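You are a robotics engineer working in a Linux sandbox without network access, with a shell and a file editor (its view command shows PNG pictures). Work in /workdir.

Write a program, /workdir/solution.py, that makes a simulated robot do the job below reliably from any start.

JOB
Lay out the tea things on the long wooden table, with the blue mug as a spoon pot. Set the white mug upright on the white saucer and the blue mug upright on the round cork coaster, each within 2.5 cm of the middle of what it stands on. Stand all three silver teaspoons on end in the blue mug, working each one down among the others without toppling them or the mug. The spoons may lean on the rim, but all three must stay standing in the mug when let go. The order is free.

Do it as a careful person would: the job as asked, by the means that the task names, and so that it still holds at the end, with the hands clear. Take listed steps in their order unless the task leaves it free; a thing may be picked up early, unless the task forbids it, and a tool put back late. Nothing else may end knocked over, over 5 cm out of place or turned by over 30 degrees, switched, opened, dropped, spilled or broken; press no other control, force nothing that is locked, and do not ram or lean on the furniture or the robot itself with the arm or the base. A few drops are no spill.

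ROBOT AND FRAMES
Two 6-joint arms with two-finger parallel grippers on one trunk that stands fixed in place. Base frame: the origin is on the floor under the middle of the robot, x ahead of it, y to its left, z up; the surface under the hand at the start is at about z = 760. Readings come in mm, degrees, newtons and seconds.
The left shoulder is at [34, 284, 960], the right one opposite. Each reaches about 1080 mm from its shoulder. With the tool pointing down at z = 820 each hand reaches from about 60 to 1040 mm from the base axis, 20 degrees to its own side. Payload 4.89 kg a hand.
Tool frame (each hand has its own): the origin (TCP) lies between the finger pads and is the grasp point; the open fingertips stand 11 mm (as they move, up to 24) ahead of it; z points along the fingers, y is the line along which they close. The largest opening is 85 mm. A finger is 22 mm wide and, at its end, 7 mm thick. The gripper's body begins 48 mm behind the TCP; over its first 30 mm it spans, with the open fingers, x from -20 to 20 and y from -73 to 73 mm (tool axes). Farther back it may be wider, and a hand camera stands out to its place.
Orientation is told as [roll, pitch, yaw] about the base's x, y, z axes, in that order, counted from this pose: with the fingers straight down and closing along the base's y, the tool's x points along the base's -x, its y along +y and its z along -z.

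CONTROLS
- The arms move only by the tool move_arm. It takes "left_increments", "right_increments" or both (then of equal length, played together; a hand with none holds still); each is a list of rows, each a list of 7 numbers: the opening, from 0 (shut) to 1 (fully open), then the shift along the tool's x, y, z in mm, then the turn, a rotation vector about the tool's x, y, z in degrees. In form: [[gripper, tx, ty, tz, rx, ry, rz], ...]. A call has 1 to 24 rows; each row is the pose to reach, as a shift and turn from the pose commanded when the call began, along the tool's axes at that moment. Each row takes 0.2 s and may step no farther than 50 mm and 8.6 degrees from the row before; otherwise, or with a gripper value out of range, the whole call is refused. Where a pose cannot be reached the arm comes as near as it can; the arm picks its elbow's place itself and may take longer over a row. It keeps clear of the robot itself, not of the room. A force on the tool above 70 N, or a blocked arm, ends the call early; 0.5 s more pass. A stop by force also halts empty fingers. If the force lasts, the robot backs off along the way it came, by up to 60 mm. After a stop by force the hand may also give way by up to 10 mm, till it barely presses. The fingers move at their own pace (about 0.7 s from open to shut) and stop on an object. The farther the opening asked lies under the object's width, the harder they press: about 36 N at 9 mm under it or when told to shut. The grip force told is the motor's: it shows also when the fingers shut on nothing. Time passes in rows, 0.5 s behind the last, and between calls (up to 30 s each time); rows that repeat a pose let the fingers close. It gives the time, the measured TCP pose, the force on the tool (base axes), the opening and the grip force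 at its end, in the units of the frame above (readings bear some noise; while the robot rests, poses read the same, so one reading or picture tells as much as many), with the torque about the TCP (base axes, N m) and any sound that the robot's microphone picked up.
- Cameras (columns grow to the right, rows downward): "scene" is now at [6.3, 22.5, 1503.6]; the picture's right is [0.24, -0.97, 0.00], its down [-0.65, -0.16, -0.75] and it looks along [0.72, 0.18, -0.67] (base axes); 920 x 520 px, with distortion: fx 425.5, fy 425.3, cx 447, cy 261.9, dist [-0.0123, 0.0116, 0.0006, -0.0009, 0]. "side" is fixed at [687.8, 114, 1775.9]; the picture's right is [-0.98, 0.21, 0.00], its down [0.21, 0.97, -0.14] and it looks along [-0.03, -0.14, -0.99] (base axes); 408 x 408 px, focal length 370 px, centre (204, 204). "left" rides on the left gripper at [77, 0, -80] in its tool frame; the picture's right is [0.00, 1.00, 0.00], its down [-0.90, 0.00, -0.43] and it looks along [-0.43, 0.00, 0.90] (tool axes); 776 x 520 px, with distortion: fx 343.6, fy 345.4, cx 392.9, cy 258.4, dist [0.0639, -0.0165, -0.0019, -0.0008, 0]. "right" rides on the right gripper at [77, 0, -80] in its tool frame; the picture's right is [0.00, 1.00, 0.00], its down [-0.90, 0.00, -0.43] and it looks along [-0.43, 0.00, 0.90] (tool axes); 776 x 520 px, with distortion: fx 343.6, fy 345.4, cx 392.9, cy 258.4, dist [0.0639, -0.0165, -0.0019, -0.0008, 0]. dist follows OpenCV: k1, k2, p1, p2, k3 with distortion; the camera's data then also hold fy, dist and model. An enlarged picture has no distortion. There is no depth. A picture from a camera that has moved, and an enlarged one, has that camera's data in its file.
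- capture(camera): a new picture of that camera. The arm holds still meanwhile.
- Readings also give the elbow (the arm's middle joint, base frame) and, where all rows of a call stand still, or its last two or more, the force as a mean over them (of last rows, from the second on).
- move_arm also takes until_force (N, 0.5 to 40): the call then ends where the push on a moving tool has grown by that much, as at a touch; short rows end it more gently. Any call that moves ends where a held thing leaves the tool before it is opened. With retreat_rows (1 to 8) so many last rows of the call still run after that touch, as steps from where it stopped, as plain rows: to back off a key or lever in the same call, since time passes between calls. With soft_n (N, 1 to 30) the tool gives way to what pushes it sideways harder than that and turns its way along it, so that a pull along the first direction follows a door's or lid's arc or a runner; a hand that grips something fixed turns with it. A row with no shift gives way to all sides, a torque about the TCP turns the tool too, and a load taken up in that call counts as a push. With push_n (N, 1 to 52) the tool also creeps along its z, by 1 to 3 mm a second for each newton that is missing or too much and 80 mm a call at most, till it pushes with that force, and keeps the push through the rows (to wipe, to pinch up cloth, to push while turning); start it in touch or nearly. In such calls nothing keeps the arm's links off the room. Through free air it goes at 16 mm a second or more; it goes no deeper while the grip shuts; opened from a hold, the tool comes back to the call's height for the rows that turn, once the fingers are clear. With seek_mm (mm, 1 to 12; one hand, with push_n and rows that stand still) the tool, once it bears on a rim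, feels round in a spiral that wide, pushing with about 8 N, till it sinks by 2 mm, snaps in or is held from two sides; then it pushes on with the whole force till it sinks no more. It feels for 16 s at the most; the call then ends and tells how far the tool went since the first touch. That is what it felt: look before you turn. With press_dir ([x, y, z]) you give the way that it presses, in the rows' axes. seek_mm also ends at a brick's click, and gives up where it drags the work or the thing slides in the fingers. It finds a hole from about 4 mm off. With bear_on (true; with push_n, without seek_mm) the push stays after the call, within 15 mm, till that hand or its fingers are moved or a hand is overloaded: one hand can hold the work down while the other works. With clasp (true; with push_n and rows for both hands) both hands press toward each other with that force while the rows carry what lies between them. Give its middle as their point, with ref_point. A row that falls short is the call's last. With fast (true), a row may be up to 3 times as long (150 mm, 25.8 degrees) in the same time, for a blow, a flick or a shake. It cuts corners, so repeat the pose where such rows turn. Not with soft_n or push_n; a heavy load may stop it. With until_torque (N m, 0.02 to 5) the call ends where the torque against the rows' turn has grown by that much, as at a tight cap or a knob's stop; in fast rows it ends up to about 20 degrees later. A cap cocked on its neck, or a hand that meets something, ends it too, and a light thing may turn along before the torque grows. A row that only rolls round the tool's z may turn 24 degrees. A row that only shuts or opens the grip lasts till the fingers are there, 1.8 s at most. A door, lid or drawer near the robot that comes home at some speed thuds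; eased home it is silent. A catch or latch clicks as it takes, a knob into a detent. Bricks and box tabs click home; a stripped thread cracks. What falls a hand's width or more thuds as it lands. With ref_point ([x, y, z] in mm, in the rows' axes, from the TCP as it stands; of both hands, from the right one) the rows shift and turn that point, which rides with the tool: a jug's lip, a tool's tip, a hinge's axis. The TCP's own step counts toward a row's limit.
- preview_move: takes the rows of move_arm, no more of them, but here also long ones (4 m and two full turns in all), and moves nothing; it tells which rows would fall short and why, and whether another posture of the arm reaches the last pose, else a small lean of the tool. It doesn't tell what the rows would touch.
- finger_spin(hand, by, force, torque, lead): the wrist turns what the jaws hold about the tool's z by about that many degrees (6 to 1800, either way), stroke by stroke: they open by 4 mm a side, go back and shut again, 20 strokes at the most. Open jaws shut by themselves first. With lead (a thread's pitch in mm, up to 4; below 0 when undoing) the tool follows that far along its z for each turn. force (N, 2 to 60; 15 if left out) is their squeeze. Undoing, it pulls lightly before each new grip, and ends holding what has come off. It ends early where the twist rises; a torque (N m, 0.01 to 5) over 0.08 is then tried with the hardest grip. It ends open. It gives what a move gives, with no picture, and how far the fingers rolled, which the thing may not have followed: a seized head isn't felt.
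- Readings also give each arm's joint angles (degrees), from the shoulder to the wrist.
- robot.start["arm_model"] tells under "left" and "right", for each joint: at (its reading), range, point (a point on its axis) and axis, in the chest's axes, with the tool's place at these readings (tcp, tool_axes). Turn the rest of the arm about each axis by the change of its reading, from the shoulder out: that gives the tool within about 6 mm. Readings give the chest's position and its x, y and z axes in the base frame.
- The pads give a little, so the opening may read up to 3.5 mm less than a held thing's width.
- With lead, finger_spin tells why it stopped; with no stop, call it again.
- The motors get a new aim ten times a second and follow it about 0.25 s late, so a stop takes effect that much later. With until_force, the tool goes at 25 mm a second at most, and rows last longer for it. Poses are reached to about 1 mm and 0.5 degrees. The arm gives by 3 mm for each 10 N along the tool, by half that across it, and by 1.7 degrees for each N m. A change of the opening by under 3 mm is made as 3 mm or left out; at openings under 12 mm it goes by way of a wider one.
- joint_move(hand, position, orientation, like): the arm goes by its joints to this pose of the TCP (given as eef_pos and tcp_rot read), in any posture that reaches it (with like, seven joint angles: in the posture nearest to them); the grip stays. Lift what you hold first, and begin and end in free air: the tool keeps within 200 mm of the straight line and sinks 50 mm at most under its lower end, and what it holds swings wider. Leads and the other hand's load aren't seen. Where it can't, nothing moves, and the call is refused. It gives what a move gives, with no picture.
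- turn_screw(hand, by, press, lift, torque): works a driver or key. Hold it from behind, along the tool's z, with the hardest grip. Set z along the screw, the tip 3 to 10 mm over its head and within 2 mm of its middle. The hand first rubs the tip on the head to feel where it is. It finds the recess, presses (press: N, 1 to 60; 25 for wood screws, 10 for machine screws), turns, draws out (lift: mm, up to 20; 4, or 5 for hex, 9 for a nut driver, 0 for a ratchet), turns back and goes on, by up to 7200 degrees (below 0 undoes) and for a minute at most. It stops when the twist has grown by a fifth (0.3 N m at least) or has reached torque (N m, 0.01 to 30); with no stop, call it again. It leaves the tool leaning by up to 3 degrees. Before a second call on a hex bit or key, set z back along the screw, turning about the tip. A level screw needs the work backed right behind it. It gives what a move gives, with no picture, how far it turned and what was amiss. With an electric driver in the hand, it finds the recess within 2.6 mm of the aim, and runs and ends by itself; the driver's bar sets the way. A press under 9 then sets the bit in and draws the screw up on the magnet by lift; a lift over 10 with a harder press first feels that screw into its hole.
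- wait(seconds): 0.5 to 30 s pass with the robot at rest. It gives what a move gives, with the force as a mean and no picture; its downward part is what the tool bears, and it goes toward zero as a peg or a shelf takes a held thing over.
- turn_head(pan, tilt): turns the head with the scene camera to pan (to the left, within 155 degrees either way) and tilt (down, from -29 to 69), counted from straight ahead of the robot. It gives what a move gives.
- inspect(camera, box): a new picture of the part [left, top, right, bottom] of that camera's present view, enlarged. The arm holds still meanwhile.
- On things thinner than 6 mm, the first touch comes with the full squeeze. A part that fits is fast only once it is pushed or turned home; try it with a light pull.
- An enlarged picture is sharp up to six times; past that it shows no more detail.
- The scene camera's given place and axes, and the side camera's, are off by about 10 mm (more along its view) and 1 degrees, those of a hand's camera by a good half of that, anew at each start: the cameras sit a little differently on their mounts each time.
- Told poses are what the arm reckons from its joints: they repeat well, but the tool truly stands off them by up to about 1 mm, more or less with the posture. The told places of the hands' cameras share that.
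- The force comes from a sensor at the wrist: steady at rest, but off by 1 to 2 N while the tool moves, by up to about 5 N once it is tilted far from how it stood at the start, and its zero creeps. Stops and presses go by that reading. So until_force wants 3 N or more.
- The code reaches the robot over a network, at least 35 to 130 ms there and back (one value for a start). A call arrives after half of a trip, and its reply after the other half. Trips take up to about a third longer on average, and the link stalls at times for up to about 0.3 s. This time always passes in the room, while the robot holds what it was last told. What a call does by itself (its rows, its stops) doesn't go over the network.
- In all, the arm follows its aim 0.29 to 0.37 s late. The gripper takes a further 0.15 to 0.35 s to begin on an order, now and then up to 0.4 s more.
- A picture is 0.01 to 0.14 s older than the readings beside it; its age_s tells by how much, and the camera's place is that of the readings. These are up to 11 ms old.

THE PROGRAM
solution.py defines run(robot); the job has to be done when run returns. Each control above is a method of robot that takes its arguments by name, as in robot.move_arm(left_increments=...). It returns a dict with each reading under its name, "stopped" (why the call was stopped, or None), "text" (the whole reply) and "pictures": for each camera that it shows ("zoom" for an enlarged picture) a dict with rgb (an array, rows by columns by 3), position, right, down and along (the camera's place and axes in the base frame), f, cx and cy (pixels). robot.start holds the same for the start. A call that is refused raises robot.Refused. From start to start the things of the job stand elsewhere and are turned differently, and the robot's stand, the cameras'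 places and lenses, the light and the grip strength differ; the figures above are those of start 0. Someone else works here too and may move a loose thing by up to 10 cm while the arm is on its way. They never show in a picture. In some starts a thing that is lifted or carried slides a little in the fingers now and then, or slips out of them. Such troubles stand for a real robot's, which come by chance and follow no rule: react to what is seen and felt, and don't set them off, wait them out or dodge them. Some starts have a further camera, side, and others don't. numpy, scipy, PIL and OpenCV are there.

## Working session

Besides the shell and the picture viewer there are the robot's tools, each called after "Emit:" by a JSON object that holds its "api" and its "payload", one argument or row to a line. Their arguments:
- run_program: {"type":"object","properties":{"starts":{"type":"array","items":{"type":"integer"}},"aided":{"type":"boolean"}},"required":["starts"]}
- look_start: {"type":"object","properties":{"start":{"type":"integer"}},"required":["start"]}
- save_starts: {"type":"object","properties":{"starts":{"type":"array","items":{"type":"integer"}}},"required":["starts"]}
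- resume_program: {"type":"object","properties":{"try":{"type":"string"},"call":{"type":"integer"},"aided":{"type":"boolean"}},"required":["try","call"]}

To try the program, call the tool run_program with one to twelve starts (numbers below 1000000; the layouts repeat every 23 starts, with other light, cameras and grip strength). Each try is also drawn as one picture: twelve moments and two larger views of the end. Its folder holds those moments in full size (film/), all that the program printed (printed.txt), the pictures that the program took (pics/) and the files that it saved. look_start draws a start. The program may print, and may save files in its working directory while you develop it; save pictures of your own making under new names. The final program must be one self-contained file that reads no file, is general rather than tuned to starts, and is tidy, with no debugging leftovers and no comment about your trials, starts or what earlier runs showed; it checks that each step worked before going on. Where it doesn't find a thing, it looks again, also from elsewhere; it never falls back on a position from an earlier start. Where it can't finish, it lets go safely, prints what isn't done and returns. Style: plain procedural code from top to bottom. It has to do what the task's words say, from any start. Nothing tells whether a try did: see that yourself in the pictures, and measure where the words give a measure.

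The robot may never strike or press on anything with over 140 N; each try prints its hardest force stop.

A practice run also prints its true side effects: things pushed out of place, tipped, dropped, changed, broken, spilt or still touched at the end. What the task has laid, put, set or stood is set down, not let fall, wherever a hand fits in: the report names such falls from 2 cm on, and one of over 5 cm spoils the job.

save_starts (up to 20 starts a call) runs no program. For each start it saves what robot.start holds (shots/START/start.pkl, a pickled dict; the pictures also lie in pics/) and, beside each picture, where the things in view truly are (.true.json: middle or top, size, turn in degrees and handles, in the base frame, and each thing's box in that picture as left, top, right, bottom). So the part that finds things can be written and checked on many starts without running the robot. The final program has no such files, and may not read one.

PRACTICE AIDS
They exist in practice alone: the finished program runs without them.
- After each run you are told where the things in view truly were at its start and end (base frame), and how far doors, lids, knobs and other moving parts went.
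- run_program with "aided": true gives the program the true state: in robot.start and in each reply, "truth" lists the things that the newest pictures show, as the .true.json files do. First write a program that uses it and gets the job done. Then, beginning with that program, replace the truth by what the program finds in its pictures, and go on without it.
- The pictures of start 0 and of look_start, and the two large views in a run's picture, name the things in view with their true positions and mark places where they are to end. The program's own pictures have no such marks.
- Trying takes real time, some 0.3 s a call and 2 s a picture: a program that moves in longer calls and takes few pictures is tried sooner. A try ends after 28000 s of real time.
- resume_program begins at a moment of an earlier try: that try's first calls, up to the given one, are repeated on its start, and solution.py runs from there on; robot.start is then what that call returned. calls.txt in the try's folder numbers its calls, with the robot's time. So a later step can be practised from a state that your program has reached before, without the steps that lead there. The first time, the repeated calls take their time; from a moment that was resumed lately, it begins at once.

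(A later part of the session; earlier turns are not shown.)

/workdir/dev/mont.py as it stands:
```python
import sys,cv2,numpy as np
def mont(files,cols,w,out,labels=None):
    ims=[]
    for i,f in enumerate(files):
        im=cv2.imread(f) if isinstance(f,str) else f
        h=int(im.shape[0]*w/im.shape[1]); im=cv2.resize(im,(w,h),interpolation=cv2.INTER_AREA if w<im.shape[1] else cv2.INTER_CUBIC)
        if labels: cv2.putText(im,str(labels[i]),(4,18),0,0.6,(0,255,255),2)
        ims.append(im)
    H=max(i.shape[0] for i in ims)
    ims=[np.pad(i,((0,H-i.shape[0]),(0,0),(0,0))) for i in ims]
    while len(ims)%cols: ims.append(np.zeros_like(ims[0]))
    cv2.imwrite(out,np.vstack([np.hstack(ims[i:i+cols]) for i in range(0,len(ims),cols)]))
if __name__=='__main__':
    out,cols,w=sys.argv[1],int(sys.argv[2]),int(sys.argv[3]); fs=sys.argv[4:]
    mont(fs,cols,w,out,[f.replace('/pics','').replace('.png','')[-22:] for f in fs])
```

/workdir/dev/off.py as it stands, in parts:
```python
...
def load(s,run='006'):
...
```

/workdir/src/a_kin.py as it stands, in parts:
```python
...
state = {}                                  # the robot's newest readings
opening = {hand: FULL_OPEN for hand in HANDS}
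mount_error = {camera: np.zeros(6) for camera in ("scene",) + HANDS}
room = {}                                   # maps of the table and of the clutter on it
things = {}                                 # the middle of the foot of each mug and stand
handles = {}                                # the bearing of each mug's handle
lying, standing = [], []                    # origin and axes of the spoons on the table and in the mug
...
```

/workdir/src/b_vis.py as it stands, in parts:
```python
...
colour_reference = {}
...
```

Emit:
{"api": "run_program", "payload": {
  "starts": [0],
  "aided": true
}}

```text
start 0: the program ran to its end; ended at 414 s after 208 calls; force stops 0; side effects: none; picture: runs/007_start0/film.png
truly, at the start (base frame, mm): mug middle [547.0, -42.0, 807.0], turned -120.0 degrees; saucer top [700.0, -215.0, 766.0], turned -90.0 degrees; mug middle [870.0, -160.0, 807.0], turned 110.0 degrees; coaster top [907.0, -6.0, 766.0], turned -70.0 degrees; teaspoon middle [890.0, 222.0, 767.0], turned -90.0 degrees; mug top [876.0, -177.0, 767.0], turned 110.0 degrees; teaspoon middle [580.0, 60.0, 767.0], turned -4.0 degrees; teaspoon middle [763.0, 305.0, 767.0], turned -155.0 degrees; lid middle [540.0, -340.0, 970.0], turned -80.0 degrees; grey remote minus key middle [570.0, 232.0, 783.0], slid to -0.0 (shut 0.0, open 1.0); grey remote plus key middle [590.0, 233.0, 783.0], slid to -0.0 (shut 0.0, open 1.0); grey remote light key middle [551.0, 231.0, 783.0], slid to -0.0 (shut 0.0, open 1.0); grey remote swing key middle [570.0, 250.0, 783.0], slid to -0.0 (shut 0.0, open 1.0); grey remote mode key middle [590.0, 251.0, 783.0], slid to -0.0 (shut 0.0, open 1.0); grey remote turbo key middle [551.0, 249.0, 783.0], slid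 to -0.0 (shut 0.0, open 1.0); grey remote fan key middle [569.0, 267.0, 783.0], slid to -0.0 (shut 0.0, open 1.0)
truly, at the end (base frame, mm): mug middle [692.0, -230.0, 814.0], turned -117.0 degrees; saucer top [700.0, -215.0, 766.0], turned -90.0 degrees; mug middle [913.0, 12.0, 813.0], turned 65.0 degrees; coaster top [907.0, -6.0, 766.0], turned -70.0 degrees; teaspoon middle [905.0, -30.0, 838.0], turned 131.0 degrees; mug top [905.0, -4.0, 773.0], turned 65.0 degrees; teaspoon middle [928.0, -15.0, 839.0], turned 150.0 degrees; teaspoon middle [925.0, 4.0, 836.0], turned 167.0 degrees; lid middle [540.0, -340.0, 970.0], turned -80.0 degrees; air conditioner switch rocker middle [350.0, -615.0, 1103.0], turned to 7.0 degrees (shut -7.0, open 7.0); water bottle middle [540.0, -340.0, 866.0], turned -80.0 degrees; room thermometer middle [306.0, 350.0, 802.0], turned -90.0 degrees; kettle base plug middle [580.0, -618.0, 930.0], turned 180.0 degrees
truly, parts that move: grey remote minus key slides from 0 (shut) to 1 (open) mm: -0 at the start, -0 to -0 on the way, -0 at the end; grey remote plus key slides from 0 (shut) to 1 (open) mm: -0 at the start, -0 to -0 on the way, -0 at the end; grey remote light key slides from 0 (shut) to 1 (open) mm: -0 at the start, -0 to -0 on the way, -0 at the end; grey remote swing key slides from 0 (shut) to 1 (open) mm: -0 at the start, -0 to -0 on the way, -0 at the end; grey remote mode key slides from 0 (shut) to 1 (open) mm: -0 at the start, -0 to -0 on the way, -0 at the end; grey remote turbo key slides from 0 (shut) to 1 (open) mm: -0 at the start, -0 to -0 on the way, -0 at the end; grey remote fan key slides from 0 (shut) to 1 (open) mm: -0 at the start, -0 to -0 on the way, -0 at the end; kettle lid turns from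 0 (shut) to 82 (open) degrees: -0 at the start, -0 to -0 on the way, -0 at the end
.35 (9.33 7.61 36.16 20.00) 58.12
[57 118.1 p25] locate blue mug [ 878.6 -183.4  760. ] 0.05 2.39
[57 118.1 p25] locate blue mug [ 879.1 -201.4  760. ] 0.08 2.35
[57 118.1 p25] SETBACK None
[88 170.9 p39] survey saucer [ 699.9 -215.9  760. ] 0.94
[88 170.9 p39] survey coaster [907.9  -5.9 760. ] 0.92
[88 170.9 p39] spoon [579.7  60.1 760. ] -4.00 0.76 0.62
[88 170.9 p39] spoon [890.5 222.5 760. ] -90.00 0.75 0.61
[88 170.9 p39] spoon [763.6 305.7 760. ] -154.30 0.64 0.56
[88 170.9 p39] spoon [ 671.4 -194.4  760. ] 50.70 0.28 0.14
[88 170.9 p39] things blue mug:[ 918.8 -122.2  760. ] white mug:[ 700.5 -214.4  766. ] saucer:[ 699.9 -215.9  760. ] coaster:[907.9  -5.9 760. ] blue mug:108.00 white mug:-117.00
[88 170.9 p39] plan blue mug right 3.35 (9.69 8.96 38.22 20.00) 64.82
[93 207.2 p42] locate blue mug [ 918.3 -122.1  760. ] 1.11 2.60
[96 213.5 p42] pinched 6.80
[100 218.0 p45] locate coaster [907.2  -6.  760. ] 0.83 1.83
[102 222.2 p45] set down 0.30 6.80
[107 225.8 p48] locate blue mug [905.9  -3.9 766. ] 1.28 2.56
[107 225.8 p48] plan spoon left 1.00 3.23 [  8.5  12.  993.5  12.9  13.    0.3 -26.3 -26.2   6.7   0.1]
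[114 244.5 p51] hover [-0.3  0.   0. ] 0.00 0.85
[118 253.0 p51] gripped -0.20 8.60
[123 264.2 p53] locate blue mug [905.3  -4.4 766. ] 1.37 1.73
[127 274.7 p53] inserted 0.04 8.30 (4.90 1.70 -1.70)
[132 279.6 p56] plan spoon left 1.00 6.12 [  5.2   8.9   5.1   8.8  18.7  24.2 -28.6  35.2   0.8  13.4]
[137 287.2 p59] hover [1.4 0.7 0. ] 0.30 0.77
[141 295.9 p59] gripped -0.30 8.60
[146 302.8 p62] locate blue mug [905.7  -4.5 766. ] 1.35 2.00
[150 313.5 p62] inserted 0.98 8.30 (5.00 1.70 -0.80)
[155 318.4 p65] plan spoon left 1.00 6.26 [   8.8   10.7    1.2    4.    12.1   26.4  -70.1 -115.9   10.7   -9.8]
[160 327.5 p68] hover [0.3 1.2 0. ] -0.30 0.54
[164 336.0 p68] gripped -0.10 8.30
[169 347.2 p70] locate blue mug [905.   -4.6 766. ] 1.20 2.00
[173 357.4 p70] inserted 1.85 8.30 (5.40 1.90 0.50)
[208 414.0 p87] survey saucer [ 700. -216.  760.] 0.94
[208 414.0 p87] survey coaster [907.4  -5.9 760. ] 0.78
[208 414.0 p87] spoon [ 671.2 -194.3  760. ] 50.70 0.28 0.14
[208 414.0 p87] spoon [782.9 -52.4 760. ] 93.10 0.27 0.18
[208 414.0 p87] spoon [ 676.9 -261.8  760. ] 138.70 0.27 0.09
[208 414.0 p87] spoon [ 702.4 -174.7  760. ] -172.50 0.27 0.10
[208 414.0 p87] things blue mug:[906.  -4. 766.] white mug:[ 700.6 -214.5  766. ] saucer:[ 700. -216.  760.] coaster:[907.4  -5.9 760. ] blue mug:66.00 white mug:-117.00
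[208 414.0 p87] end 538.68
```

View /workdir/runs/007_start0/film.png

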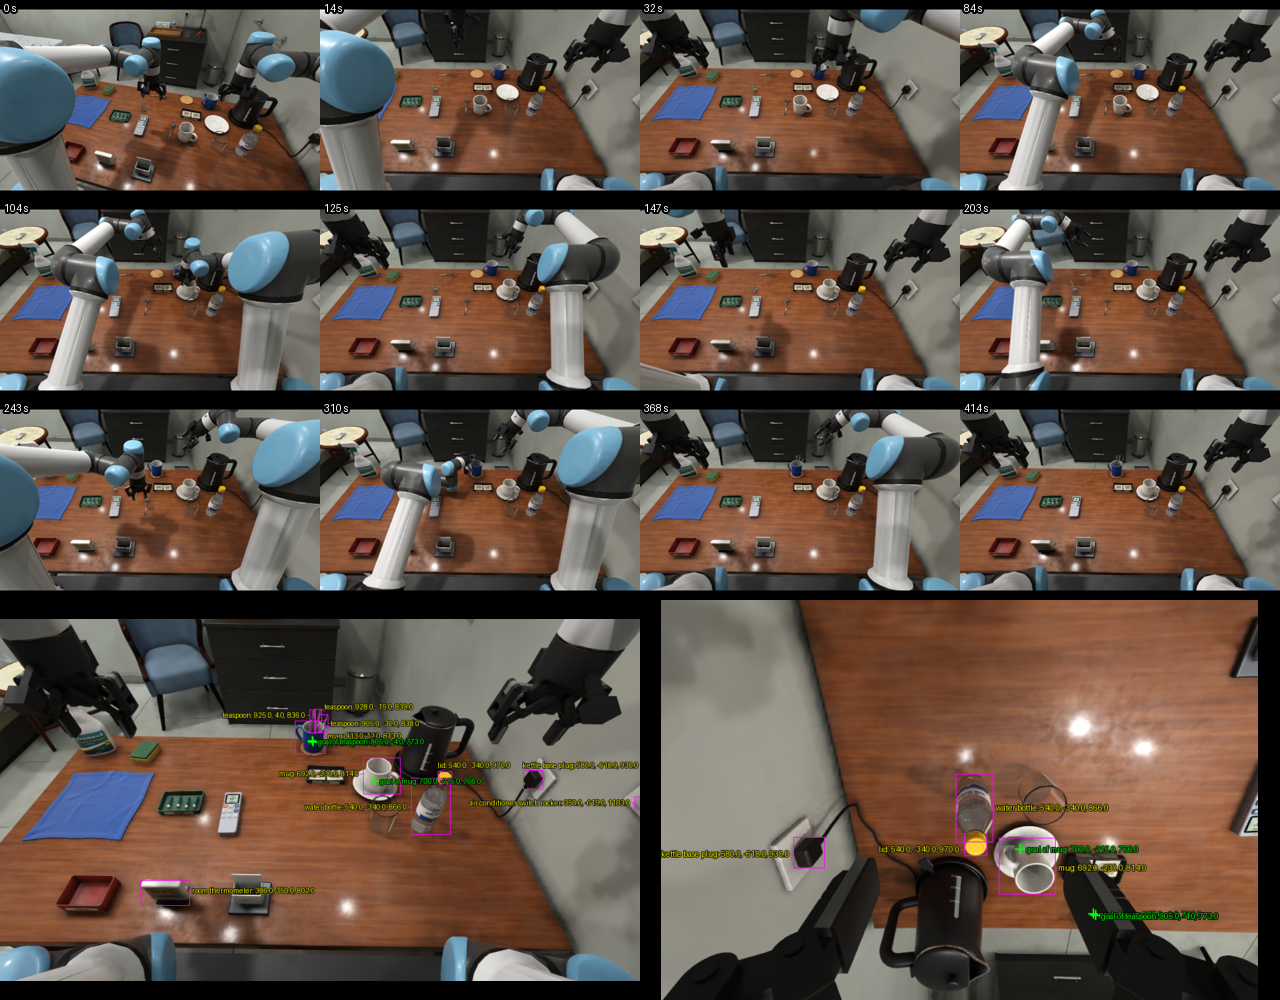

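```bash
cd /workdir; head -14 runs/007_start0/printed.txt | cut -c1-200
cat > dev/lg.py <<'EOF'
import sys,pickle,glob,time,json
sys.path.insert(0,'dev')
from mont import mont
for f in sorted(glob.glob('src/*.py')): exec(compile(open(f).read(),f,'exec'))
np.set_printoptions(precision=1,suppress=True,linewidth=170)
def debug(*a): pass
def getlog(run):
    D=pickle.load(open(glob.glob(f'runs/{run}*')[-1]+'/log.pkl' if '_' not in run else f'runs/{run}/log.pkl','rb'))
    colour_reference.update(D['colours']); room.update(D['room']); mount_error.update(D['log'][-1]['mount'])
    for e in D['log']: e['picture']['rgb']=cv2.imdecode(e['picture']['rgb'],1)
    return D['log']
def at(e):
    state.update(e['state']); things.clear(); things.update(e['things']); handles.update(e['handles']); lying[:]=e['lying']; standing[:]=e['standing']; opening.update(e['opening'])
def bgr(e): return e['picture']['rgb'][...,::-1].copy()
if __name__=='__main__':
    L=getlog(sys.argv[1]); ks=[int(k) for k in sys.argv[4:]]
    mont([bgr(L[k]) for k in ks],int(sys.argv[2]),int(sys.argv[3]),'dev/m1.png',[f"{k} {L[k]['picture']['camera']}" for k in ks])
EOF
rm -f dev/m1.png; python dev/lg.py 007 3 600 51 52 53 54 55 59 60 61 62 63 64 68 69 70 71
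```

```text
[33 50.4 p14] survey saucer [ 700.1 -216.   760. ] 0.98
[33 50.4 p14] survey coaster [907.9  -5.9 760. ] 0.94
[33 50.4 p14] spoon [579.7  60.1 760. ] -4.00 0.80 0.64
[33 50.4 p14] spoon [890.6 222.6 760. ] -90.00 0.75 0.62
[33 50.4 p14] spoon [763.6 305.7 760. ] -154.30 0.64 0.55
[33 50.4 p14] spoon [782.9 -52.4 760. ] 93.10 0.27 0.17
[33 50.4 p14] things white mug:[556.2 -25.6 760. ] blue mug:[ 876.7 -177.2  760. ] saucer:[ 700.1 -216.   760. ] coaster:[907.9  -5.9 760. ] blue mug:108.00 white mug:-120.00
[33 50.4 p14] plan white mug right 1.66 (9.89 9.43 51.07 23.00) -116.81
[37 88.1 p16] locate white mug [555.7 -26.2 760. ] 1.42 1.64
[40 94.0 p16] pinched 6.50
[44 98.5 p19] locate saucer [ 700.3 -216.   760. ] 0.93 2.19
[46 103.8 p19] set down 0.77 6.50
[51 107.2 p22] locate white mug [ 700.  -214.9  766. ] 1.23 2.40
[51 107.2 p22] plan blue mug right 3.35 (9.33 7.61 36.16 20.00) 58.12
```

View /workdir/dev/m1.png

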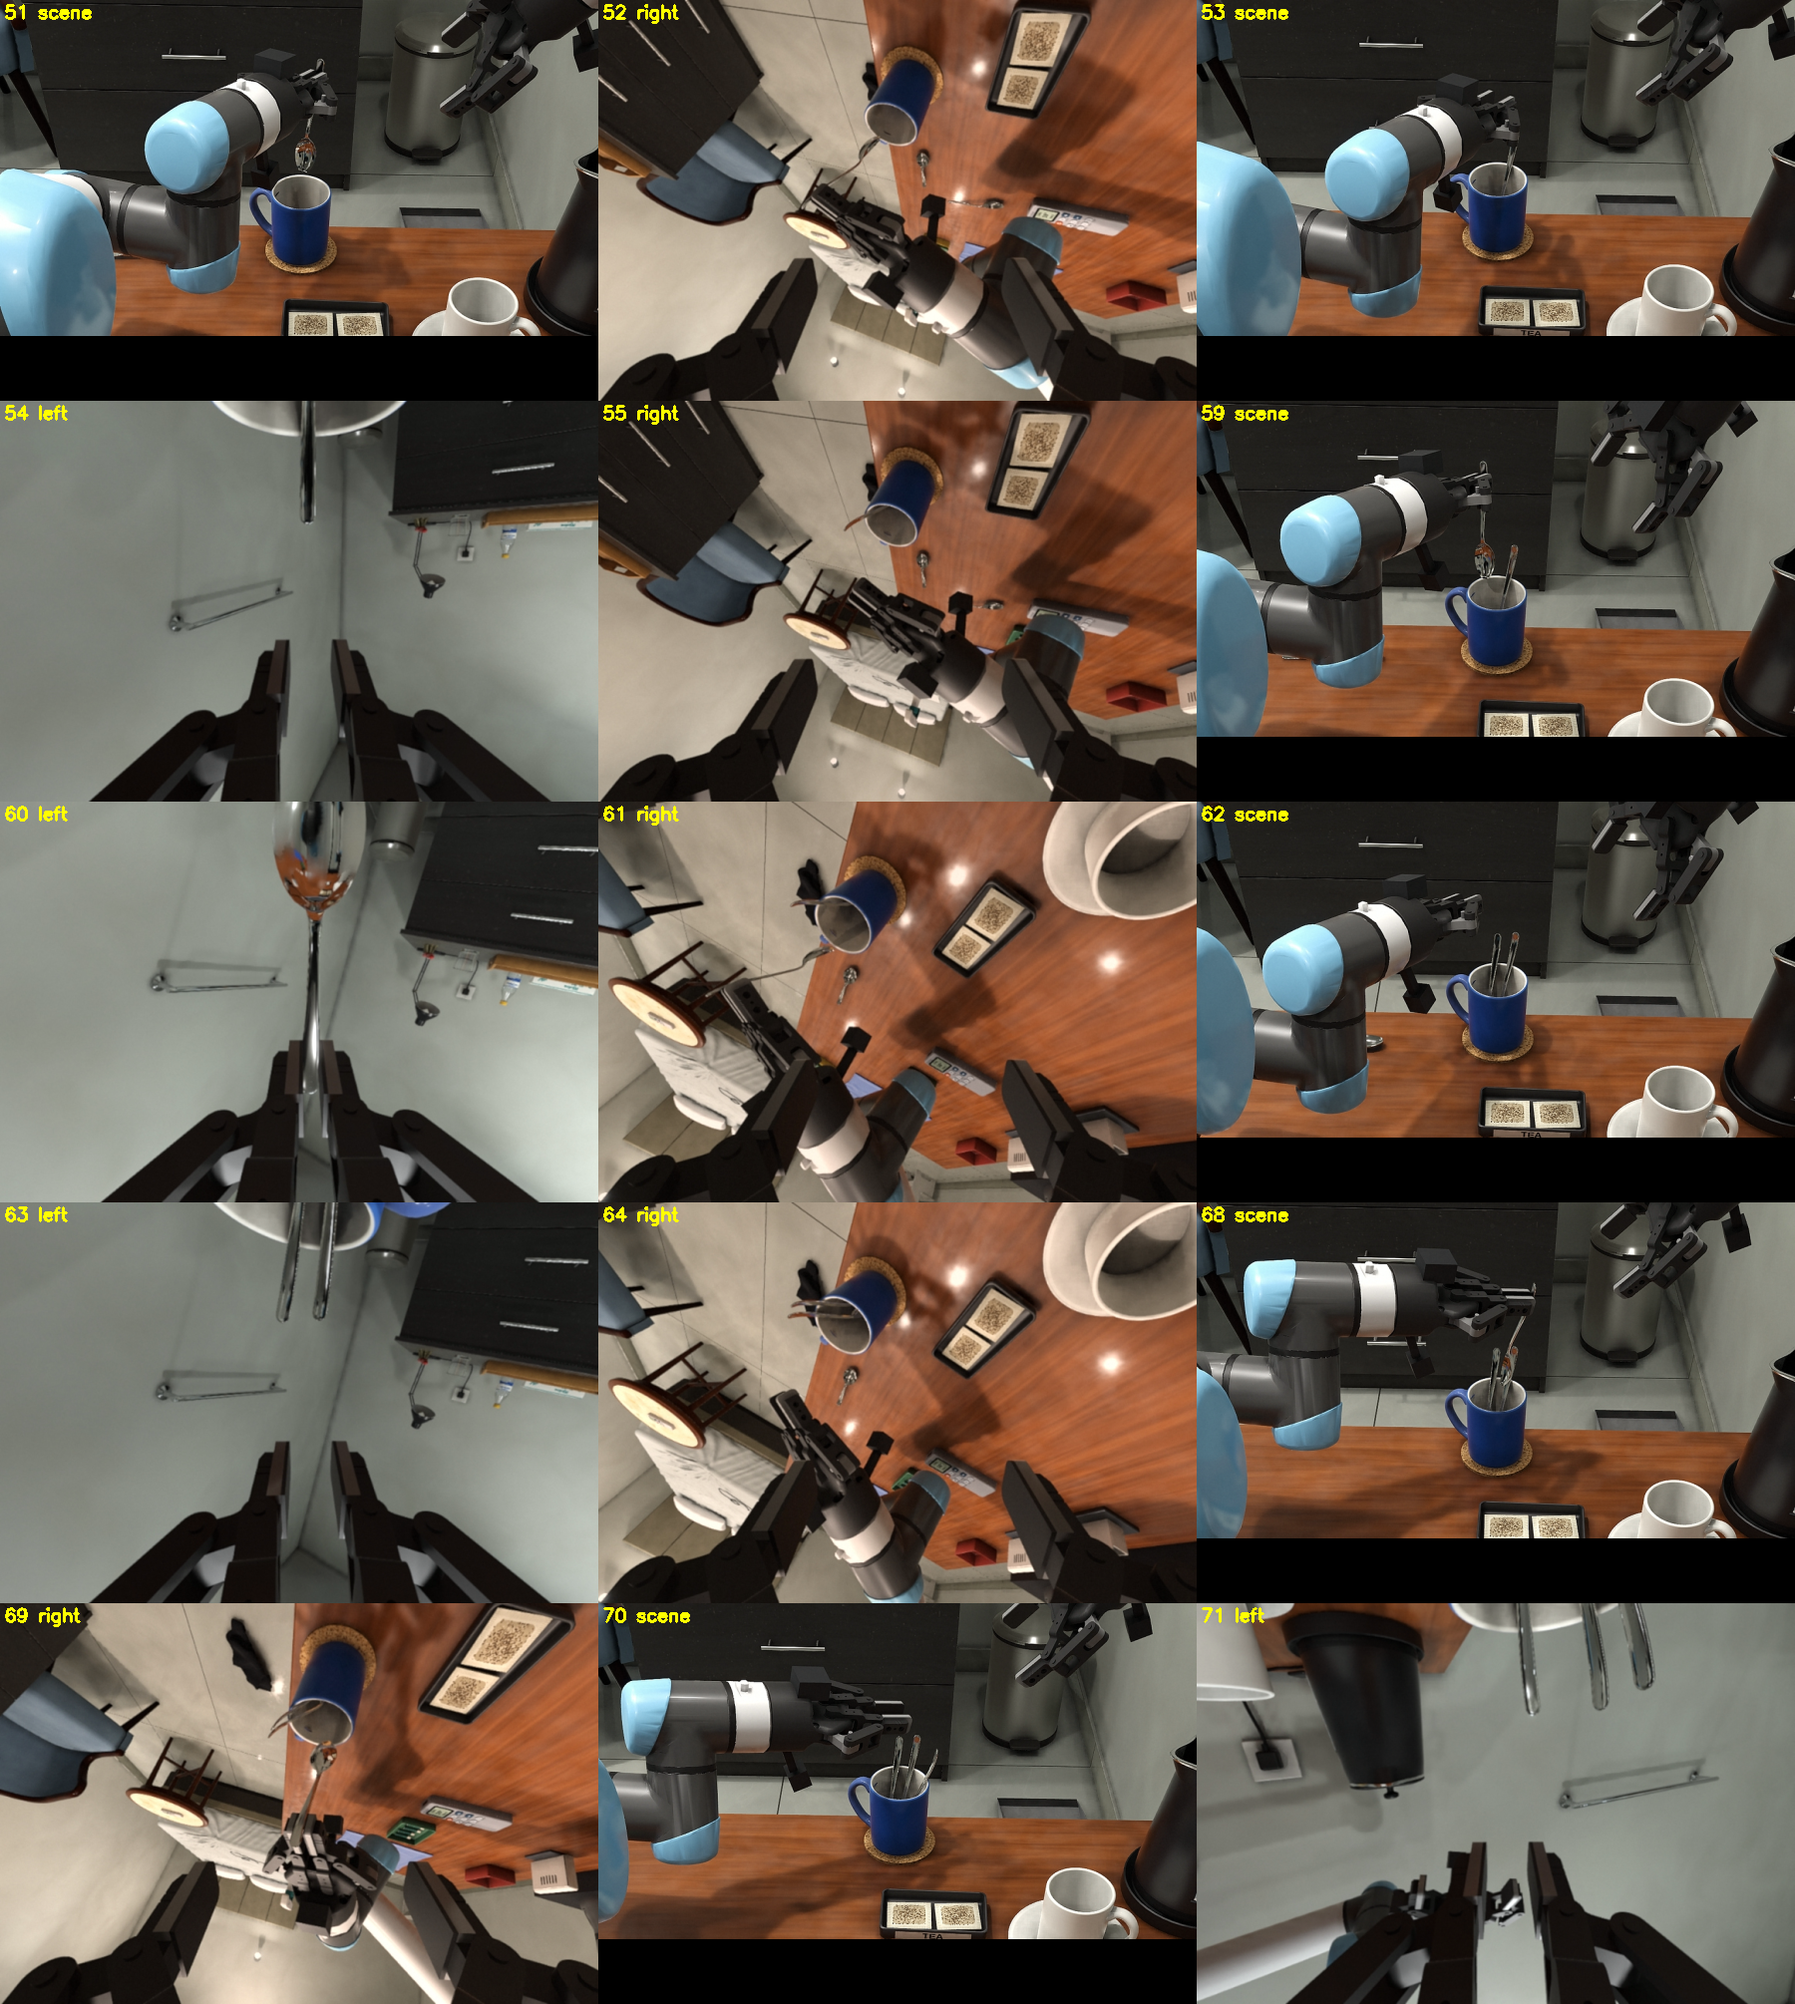

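Emit:
{"api": "run_program", "payload": {
  "starts": [1,2,3,4,5,6,7,8],
  "aided": true
}}

```text
start 1: the program ran to its end; ended at 469 s after 229 calls; force stops 0; side effects: none; picture: runs/008_start1/film.png
truly, at the start (base frame, mm): mug middle [505.0, -104.0, 807.0], turned -120.0 degrees; saucer top [700.0, -265.0, 766.0], turned -90.0 degrees; mug middle [891.0, -264.0, 807.0], turned 110.0 degrees; coaster top [883.0, -52.0, 766.0], turned 20.0 degrees; teaspoon middle [881.0, 101.0, 767.0], turned -6.0 degrees; mug top [897.0, -281.0, 767.0], turned 110.0 degrees; teaspoon middle [662.0, -1.0, 767.0], turned -81.0 degrees; teaspoon middle [741.0, 239.0, 767.0], turned -92.0 degrees; lid middle [540.0, -390.0, 970.0], turned -80.0 degrees; water bottle middle [540.0, -390.0, 866.0], turned -80.0 degrees; tumbler middle [540.0, -260.0, 806.0], turned -90.0 degrees; kettle lid middle [810.0, -446.0, 975.0], turned to -0.0 degrees (shut 0.0, open 82.0); grey remote plus key middle [590.0, 183.0, 783.0], slid to -0.0 (shut 0.0, open 1.0); grey remote minus key middle [570.0, 182.0, 783.0], slid to -0.0 (shut 0.0, open 1.0); grey remote mode key middle [590.0, 201.0, 783.0], slid to -0.0 (shut 0.0, open 1.0); grey remote light key middle [551.0, 181.0, 783.0], slid to -0.0 (shut 0.0, open 1.0)
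truly, at the end (base frame, mm): mug middle [694.0, -280.0, 814.0], turned -111.0 degrees; saucer top [700.0, -265.0, 766.0], turned -90.0 degrees; mug middle [903.0, -51.0, 813.0], turned 5.0 degrees; coaster top [883.0, -52.0, 766.0], turned 20.0 degrees; teaspoon middle [870.0, 58.0, 768.0], turned -177.0 degrees; mug top [885.0, -53.0, 773.0], turned 5.0 degrees; teaspoon middle [901.0, -47.0, 833.0], turned -175.0 degrees; teaspoon middle [904.0, -51.0, 832.0], turned 142.0 degrees; lid middle [540.0, -390.0, 970.0], turned -80.0 degrees; water bottle middle [540.0, -390.0, 866.0], turned -80.0 degrees; room thermometer middle [306.0, 300.0, 802.0], turned -90.0 degrees; tumbler middle [540.0, -260.0, 806.0], turned -90.0 degrees; kettle base plug middle [580.0, -668.0, 930.0], turned 180.0 degrees
truly, parts that move: kettle lid turns from 0 (shut) to 82 (open) degrees: -0 at the start, -0 to -0 on the way, -0 at the end; grey remote plus key slides from 0 (shut) to 1 (open) mm: -0 at the start, -0 to -0 on the way, -0 at the end; grey remote minus key slides from 0 (shut) to 1 (open) mm: -0 at the start, -0 to -0 on the way, -0 at the end; grey remote mode key slides from 0 (shut) to 1 (open) mm: -0 at the start, -0 to -0 on the way, -0 at the end; grey remote light key slides from 0 (shut) to 1 (open) mm: -0 at the start, -0 to -0 on the way, -0 at the end; kettle switch turns from 0 (shut) to 14 (open) degrees: 0 at the start, 0 to 0 on the way, 0 at the end; grey remote turbo key slides from 0 (shut) to 1 (open) mm: -0 at the start, -0 to -0 on the way, -0 at the end; grey remote timer key slides from 0 (shut) to 1 (open) mm: -0 at the start, -0 to -0 on the way, -0 at the end
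6  32.8  -0.2  12.9]
[98 196.8 p41] hover [0.3 0.2 0. ] 0.30 0.66
[102 205.1 p41] gripped -0.40 8.50
[103 206.6 p41] SETBACK None
[135 259.2 p55] survey saucer [ 699.8 -266.5  760. ] 0.95
[135 259.2 p55] survey coaster [883.3 -53.  760. ] 0.82
[135 259.2 p55] spoon [881.9  99.7 760. ] -6.00 0.75 0.61
[135 259.2 p55] spoon [678.9  -4.2 760. ] -72.00 0.71 0.55
[135 259.2 p55] spoon [ 670.4 -246.3  760. ] 52.70 0.28 0.15
[135 259.2 p55] spoon [ 717.6 -223.3  760. ] 168.20 0.28 0.08
[135 259.2 p55] things blue mug:[885.7 -53.8 766. ] white mug:[ 700.2 -263.7  766. ] saucer:[ 699.8 -266.5  760. ] coaster:[883.3 -53.  760. ] blue mug:6.00 white mug:-111.00
[135 259.2 p55] plan spoon left -1.00 6.16 [  4.9   8.4   4.3  10.1  19.   21.1 -29.   32.6  -0.3  11.9]
[140 293.4 p58] hover [-0.2  0.5  0. ] 0.00 0.77
[144 302.0 p58] gripped -0.20 3.20
[149 312.5 p60] locate blue mug [885.7 -53.9 766. ] 1.27 2.00
[153 322.7 p60] inserted -0.35 3.20 (-2.20 3.70 -1.10)
[158 327.4 p63] plan spoon left -1.00 9.07 [  7.6  10.4  -1.    5.   14.6  28.3 -46.  -92.3   7.3 -12.5]
[164 339.6 p66] hover [-0.2  0.5  0. ] 0.30 0.92
[168 348.5 p66] gripped -0.30 8.80
[170 350.0 p66] STOP stopped in row 24 (left hand): the held thing left the tool; the commanded pose is now the measured one
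[170 356.0 p66] SETBACK stopped in row 24 (left hand): the held thing left the tool; the commanded pose is now the measured one
[201 405.9 p80] survey saucer [ 699.8 -266.4  760. ] 0.95
[201 405.9 p80] survey coaster [883.5 -52.7 760. ] 0.82
[201 405.9 p80] spoon [870.7  58.2 760. ] -177.70 0.73 0.30
[201 405.9 p80] spoon [ 678.1 -237.5  760. ] 37.60 0.28 0.13
[201 405.9 p80] spoon [ 717.1 -223.5  760. ] 168.70 0.28 0.09
[201 405.9 p80] spoon [ 662.5 -271.8  760. ] 94.20 0.27 0.15
[201 405.9 p80] things blue mug:[886.1 -53.3 766. ] white mug:[ 700.2 -263.5  766. ] saucer:[ 699.8 -266.4  760. ] coaster:[883.5 -52.7 760. ] blue mug:6.00 white mug:-111.00
[229 469.2 p94] survey saucer [ 699.7 -266.6  760. ] 0.95
[229 469.2 p94] survey coaster [883.4 -52.8 760. ] 0.81
[229 469.2 p94] spoon [869.7  58.  760. ] -177.80 0.73 0.30
[229 469.2 p94] spoon [ 671.1 -245.4  760. ] 50.70 0.28 0.15
[229 469.2 p94] spoon [ 717.4 -223.5  760. ] 168.70 0.28 0.09
[229 469.2 p94] spoon [ 662.8 -272.1  760. ] 94.40 0.27 0.14
[229 469.2 p94] things blue mug:[886.  -53.4 766. ] white mug:[ 700.2 -263.7  766. ] saucer:[ 699.7 -266.6  760. ] coaster:[883.4 -52.8 760. ] blue mug:6.00 white mug:-111.00
[229 469.2 p94] end 785.24

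start 2: the program ran to its end; ended at 415 s after 212 calls; force stops 0; side effects: none; picture: runs/008_start2/film.png
truly, at the start (base frame, mm): mug middle [534.0, -72.0, 807.0], turned -120.0 degrees; saucer top [700.0, -215.0, 766.0], turned -90.0 degrees; mug middle [889.0, -217.0, 807.0], turned 110.0 degrees; coaster top [920.0, -8.0, 766.0], turned 113.0 degrees; teaspoon middle [890.0, 222.0, 767.0], turned -90.0 degrees; mug top [895.0, -234.0, 767.0], turned 110.0 degrees; teaspoon middle [659.0, 98.0, 767.0], turned -170.0 degrees; teaspoon middle [804.0, 241.0, 767.0], turned -111.0 degrees; lid middle [540.0, -340.0, 970.0], turned -80.0 degrees; grey remote plus key middle [590.0, 233.0, 783.0], slid to -0.0 (shut 0.0, open 1.0); grey remote mode key middle [590.0, 251.0, 783.0], slid to -0.0 (shut 0.0, open 1.0); grey remote power key middle [589.0, 268.0, 783.0], slid to -0.0 (shut 0.0, open 1.0); grey remote minus key middle [570.0, 232.0, 783.0], slid to -0.0 (shut 0.0, open 1.0); water bottle middle [540.0, -340.0, 866.0], turned -80.0 degrees; grey remote swing key middle [570.0, 250.0, 783.0], slid to -0.0 (shut 0.0, open 1.0); grey remote fan key middle [569.0, 267.0, 783.0], slid to -0.0 (shut 0.0, open 1.0)
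truly, at the end (base frame, mm): mug middle [683.0, -215.0, 814.0], turned -176.0 degrees; saucer top [700.0, -215.0, 766.0], turned -90.0 degrees; mug middle [907.0, -16.0, 813.0], turned -167.0 degrees; coaster top [920.0, -8.0, 766.0], turned 113.0 degrees; teaspoon middle [940.0, -10.0, 832.0], turned 139.0 degrees; mug top [925.0, -12.0, 773.0], turned -167.0 degrees; teaspoon middle [945.0, -28.0, 839.0], turned 138.0 degrees; teaspoon middle [931.0, -29.0, 835.0], turned 135.0 degrees; lid middle [540.0, -340.0, 970.0], turned -80.0 degrees; air conditioner switch rocker middle [350.0, -615.0, 1103.0], turned to 7.0 degrees (shut -7.0, open 7.0); water bottle middle [540.0, -340.0, 866.0], turned -80.0 degrees; room thermometer middle [306.0, 350.0, 802.0], turned -90.0 degrees; kettle base plug middle [580.0, -618.0, 930.0], turned 180.0 degrees
truly, parts that move: grey remote plus key slides from 0 (shut) to 1 (open) mm: -0 at the start, -0 to -0 on the way, -0 at the end; grey remote mode key slides from 0 (shut) to 1 (open) mm: -0 at the start, -0 to -0 on the way, -0 at the end; grey remote power key slides from 0 (shut) to 1 (open) mm: -0 at the start, -0 to -0 on the way, -0 at the end; grey remote minus key slides from 0 (shut) to 1 (open) mm: -0 at the start, -0 to -0 on the way, -0 at the end; grey remote swing key slides from 0 (shut) to 1 (open) mm: -0 at the start, -0 to -0 on the way, -0 at the end; grey remote fan key slides from 0 (shut) to 1 (open) mm: -0 at the start, -0 to -0 on the way, -0 at the end; kettle lid turns from 0 (shut) to 82 (open) degrees: -0 at the start, -0 to -0 on the way, -0 at the end; kettle switch turns from 0 (shut) to 14 (open) degrees: 0 at the start, 0 to 0 on the way, 0 at the end
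 760. ] -89.70 0.75 0.59
[73 148.7 p31] spoon [658.4  98.  760. ] -168.80 0.72 0.60
[73 148.7 p31] spoon [802.8 241.  760. ] -110.50 0.68 0.53
[73 148.7 p31] spoon [257.6 337.7 760. ] 89.20 0.29 0.10
[73 148.7 p31] things white mug:[623.1 -65.2 760. ] blue mug:[ 894.9 -233.4  760. ] saucer:[ 700.2 -214.9  760. ] coaster:[919.7  -7.4 760. ] white mug:-132.00 blue mug:111.00
[73 148.7 p31] plan white mug right 1.85 (10.12 9.67 51.54 21.82) -173.26
[78 183.2 p34] locate white mug [622.  -65.8 760. ] 1.34 2.49
[81 189.3 p34] pinched 6.40
[85 193.8 p37] locate saucer [ 699.5 -215.5  760. ] 0.91 2.11
[87 198.7 p37] set down 1.80 6.40
[92 202.1 p40] locate white mug [ 699.9 -213.   766. ] 1.23 2.48
[92 202.1 p40] plan blue mug right 4.38 (9.63 8.79 39.92 20.00) -162.94
[97 212.4 p42] locate blue mug [ 894.5 -234.   760. ] 1.31 1.62
[100 218.2 p42] pinched 6.80
[105 224.8 p45] locate coaster [918.9  -7.9 760. ] 0.77 1.79
[107 229.1 p45] set down 2.25 6.40
[112 232.5 p48] locate blue mug [924.  -11.5 766. ] 1.27 2.70
[112 232.5 p48] plan spoon left 1.00 3.50 [  8.6  11.6 993.5  12.5  12.7   1.5 -40.5 -39.7   7.1   0.6]
[117 248.0 p50] hover [-0.2 -0.4  0. ] 0.00 0.88
[121 256.6 p50] gripped 0.10 8.80
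[125 264.1 p52] locate blue mug [924.1 -11.4 766. ] 1.26 2.00
[129 274.8 p52] inserted -2.11 8.40 (1.90 0.60 -4.70)
[134 279.6 p55] plan spoon left 1.00 6.04 [   4.5    8.4    6.    10.1   19.6   22.3  -39.2 -103.5   -1.   -12.9]
[139 288.3 p58] hover [0.6 0.1 0. ] -0.50 0.66
[143 296.7 p58] gripped -0.10 8.80
[149 306.1 p61] locate blue mug [924.2 -11.4 766. ] 1.20 1.79
[153 316.8 p61] inserted -0.63 8.40 (1.90 1.20 -4.70)
[158 321.6 p64] plan spoon left 1.00 8.15 [  7.8  10.4  -0.2   4.6  14.2  28.7 -29.8  19.8   8.   12.3]
[163 330.6 p67] hover [ 0.3 -0.3  0. ] 0.00 0.54
[167 339.5 p67] gripped -0.10 8.40
[173 349.5 p70] locate blue mug [924.1 -11.6 766. ] 1.06 2.00
[177 360.2 p70] inserted -0.54 8.40 (2.40 1.60 -5.10)
[212 415.2 p87] survey saucer [ 699.8 -214.9  760. ] 0.95
[212 415.2 p87] survey coaster [918.9  -7.9 760. ] 0.67
[212 415.2 p87] spoon [257.6 336.2 760. ] 89.20 0.29 0.10
[212 415.2 p87] spoon [ 745.6 -220.6  760. ] 93.30 0.28 0.09
[212 415.2 p87] spoon [781.4 -51.8 760. ] 93.50 0.27 0.17
[212 415.2 p87] spoon [ 671.6 -192.3  760. ] 47.00 0.27 0.15
[212 415.2 p87] things blue mug:[923.8 -11.1 766. ] white mug:[ 700.4 -212.7  766. ] saucer:[ 699.8 -214.9  760. ] coaster:[918.9  -7.9 760. ] white mug:-177.00 blue mug:-168.00
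[212 415.2 p87] end 734.82

start 3: the program ran to its end; ended at 490 s after 232 calls; force stops 0; side effects: none; picture: runs/008_start3/film.png
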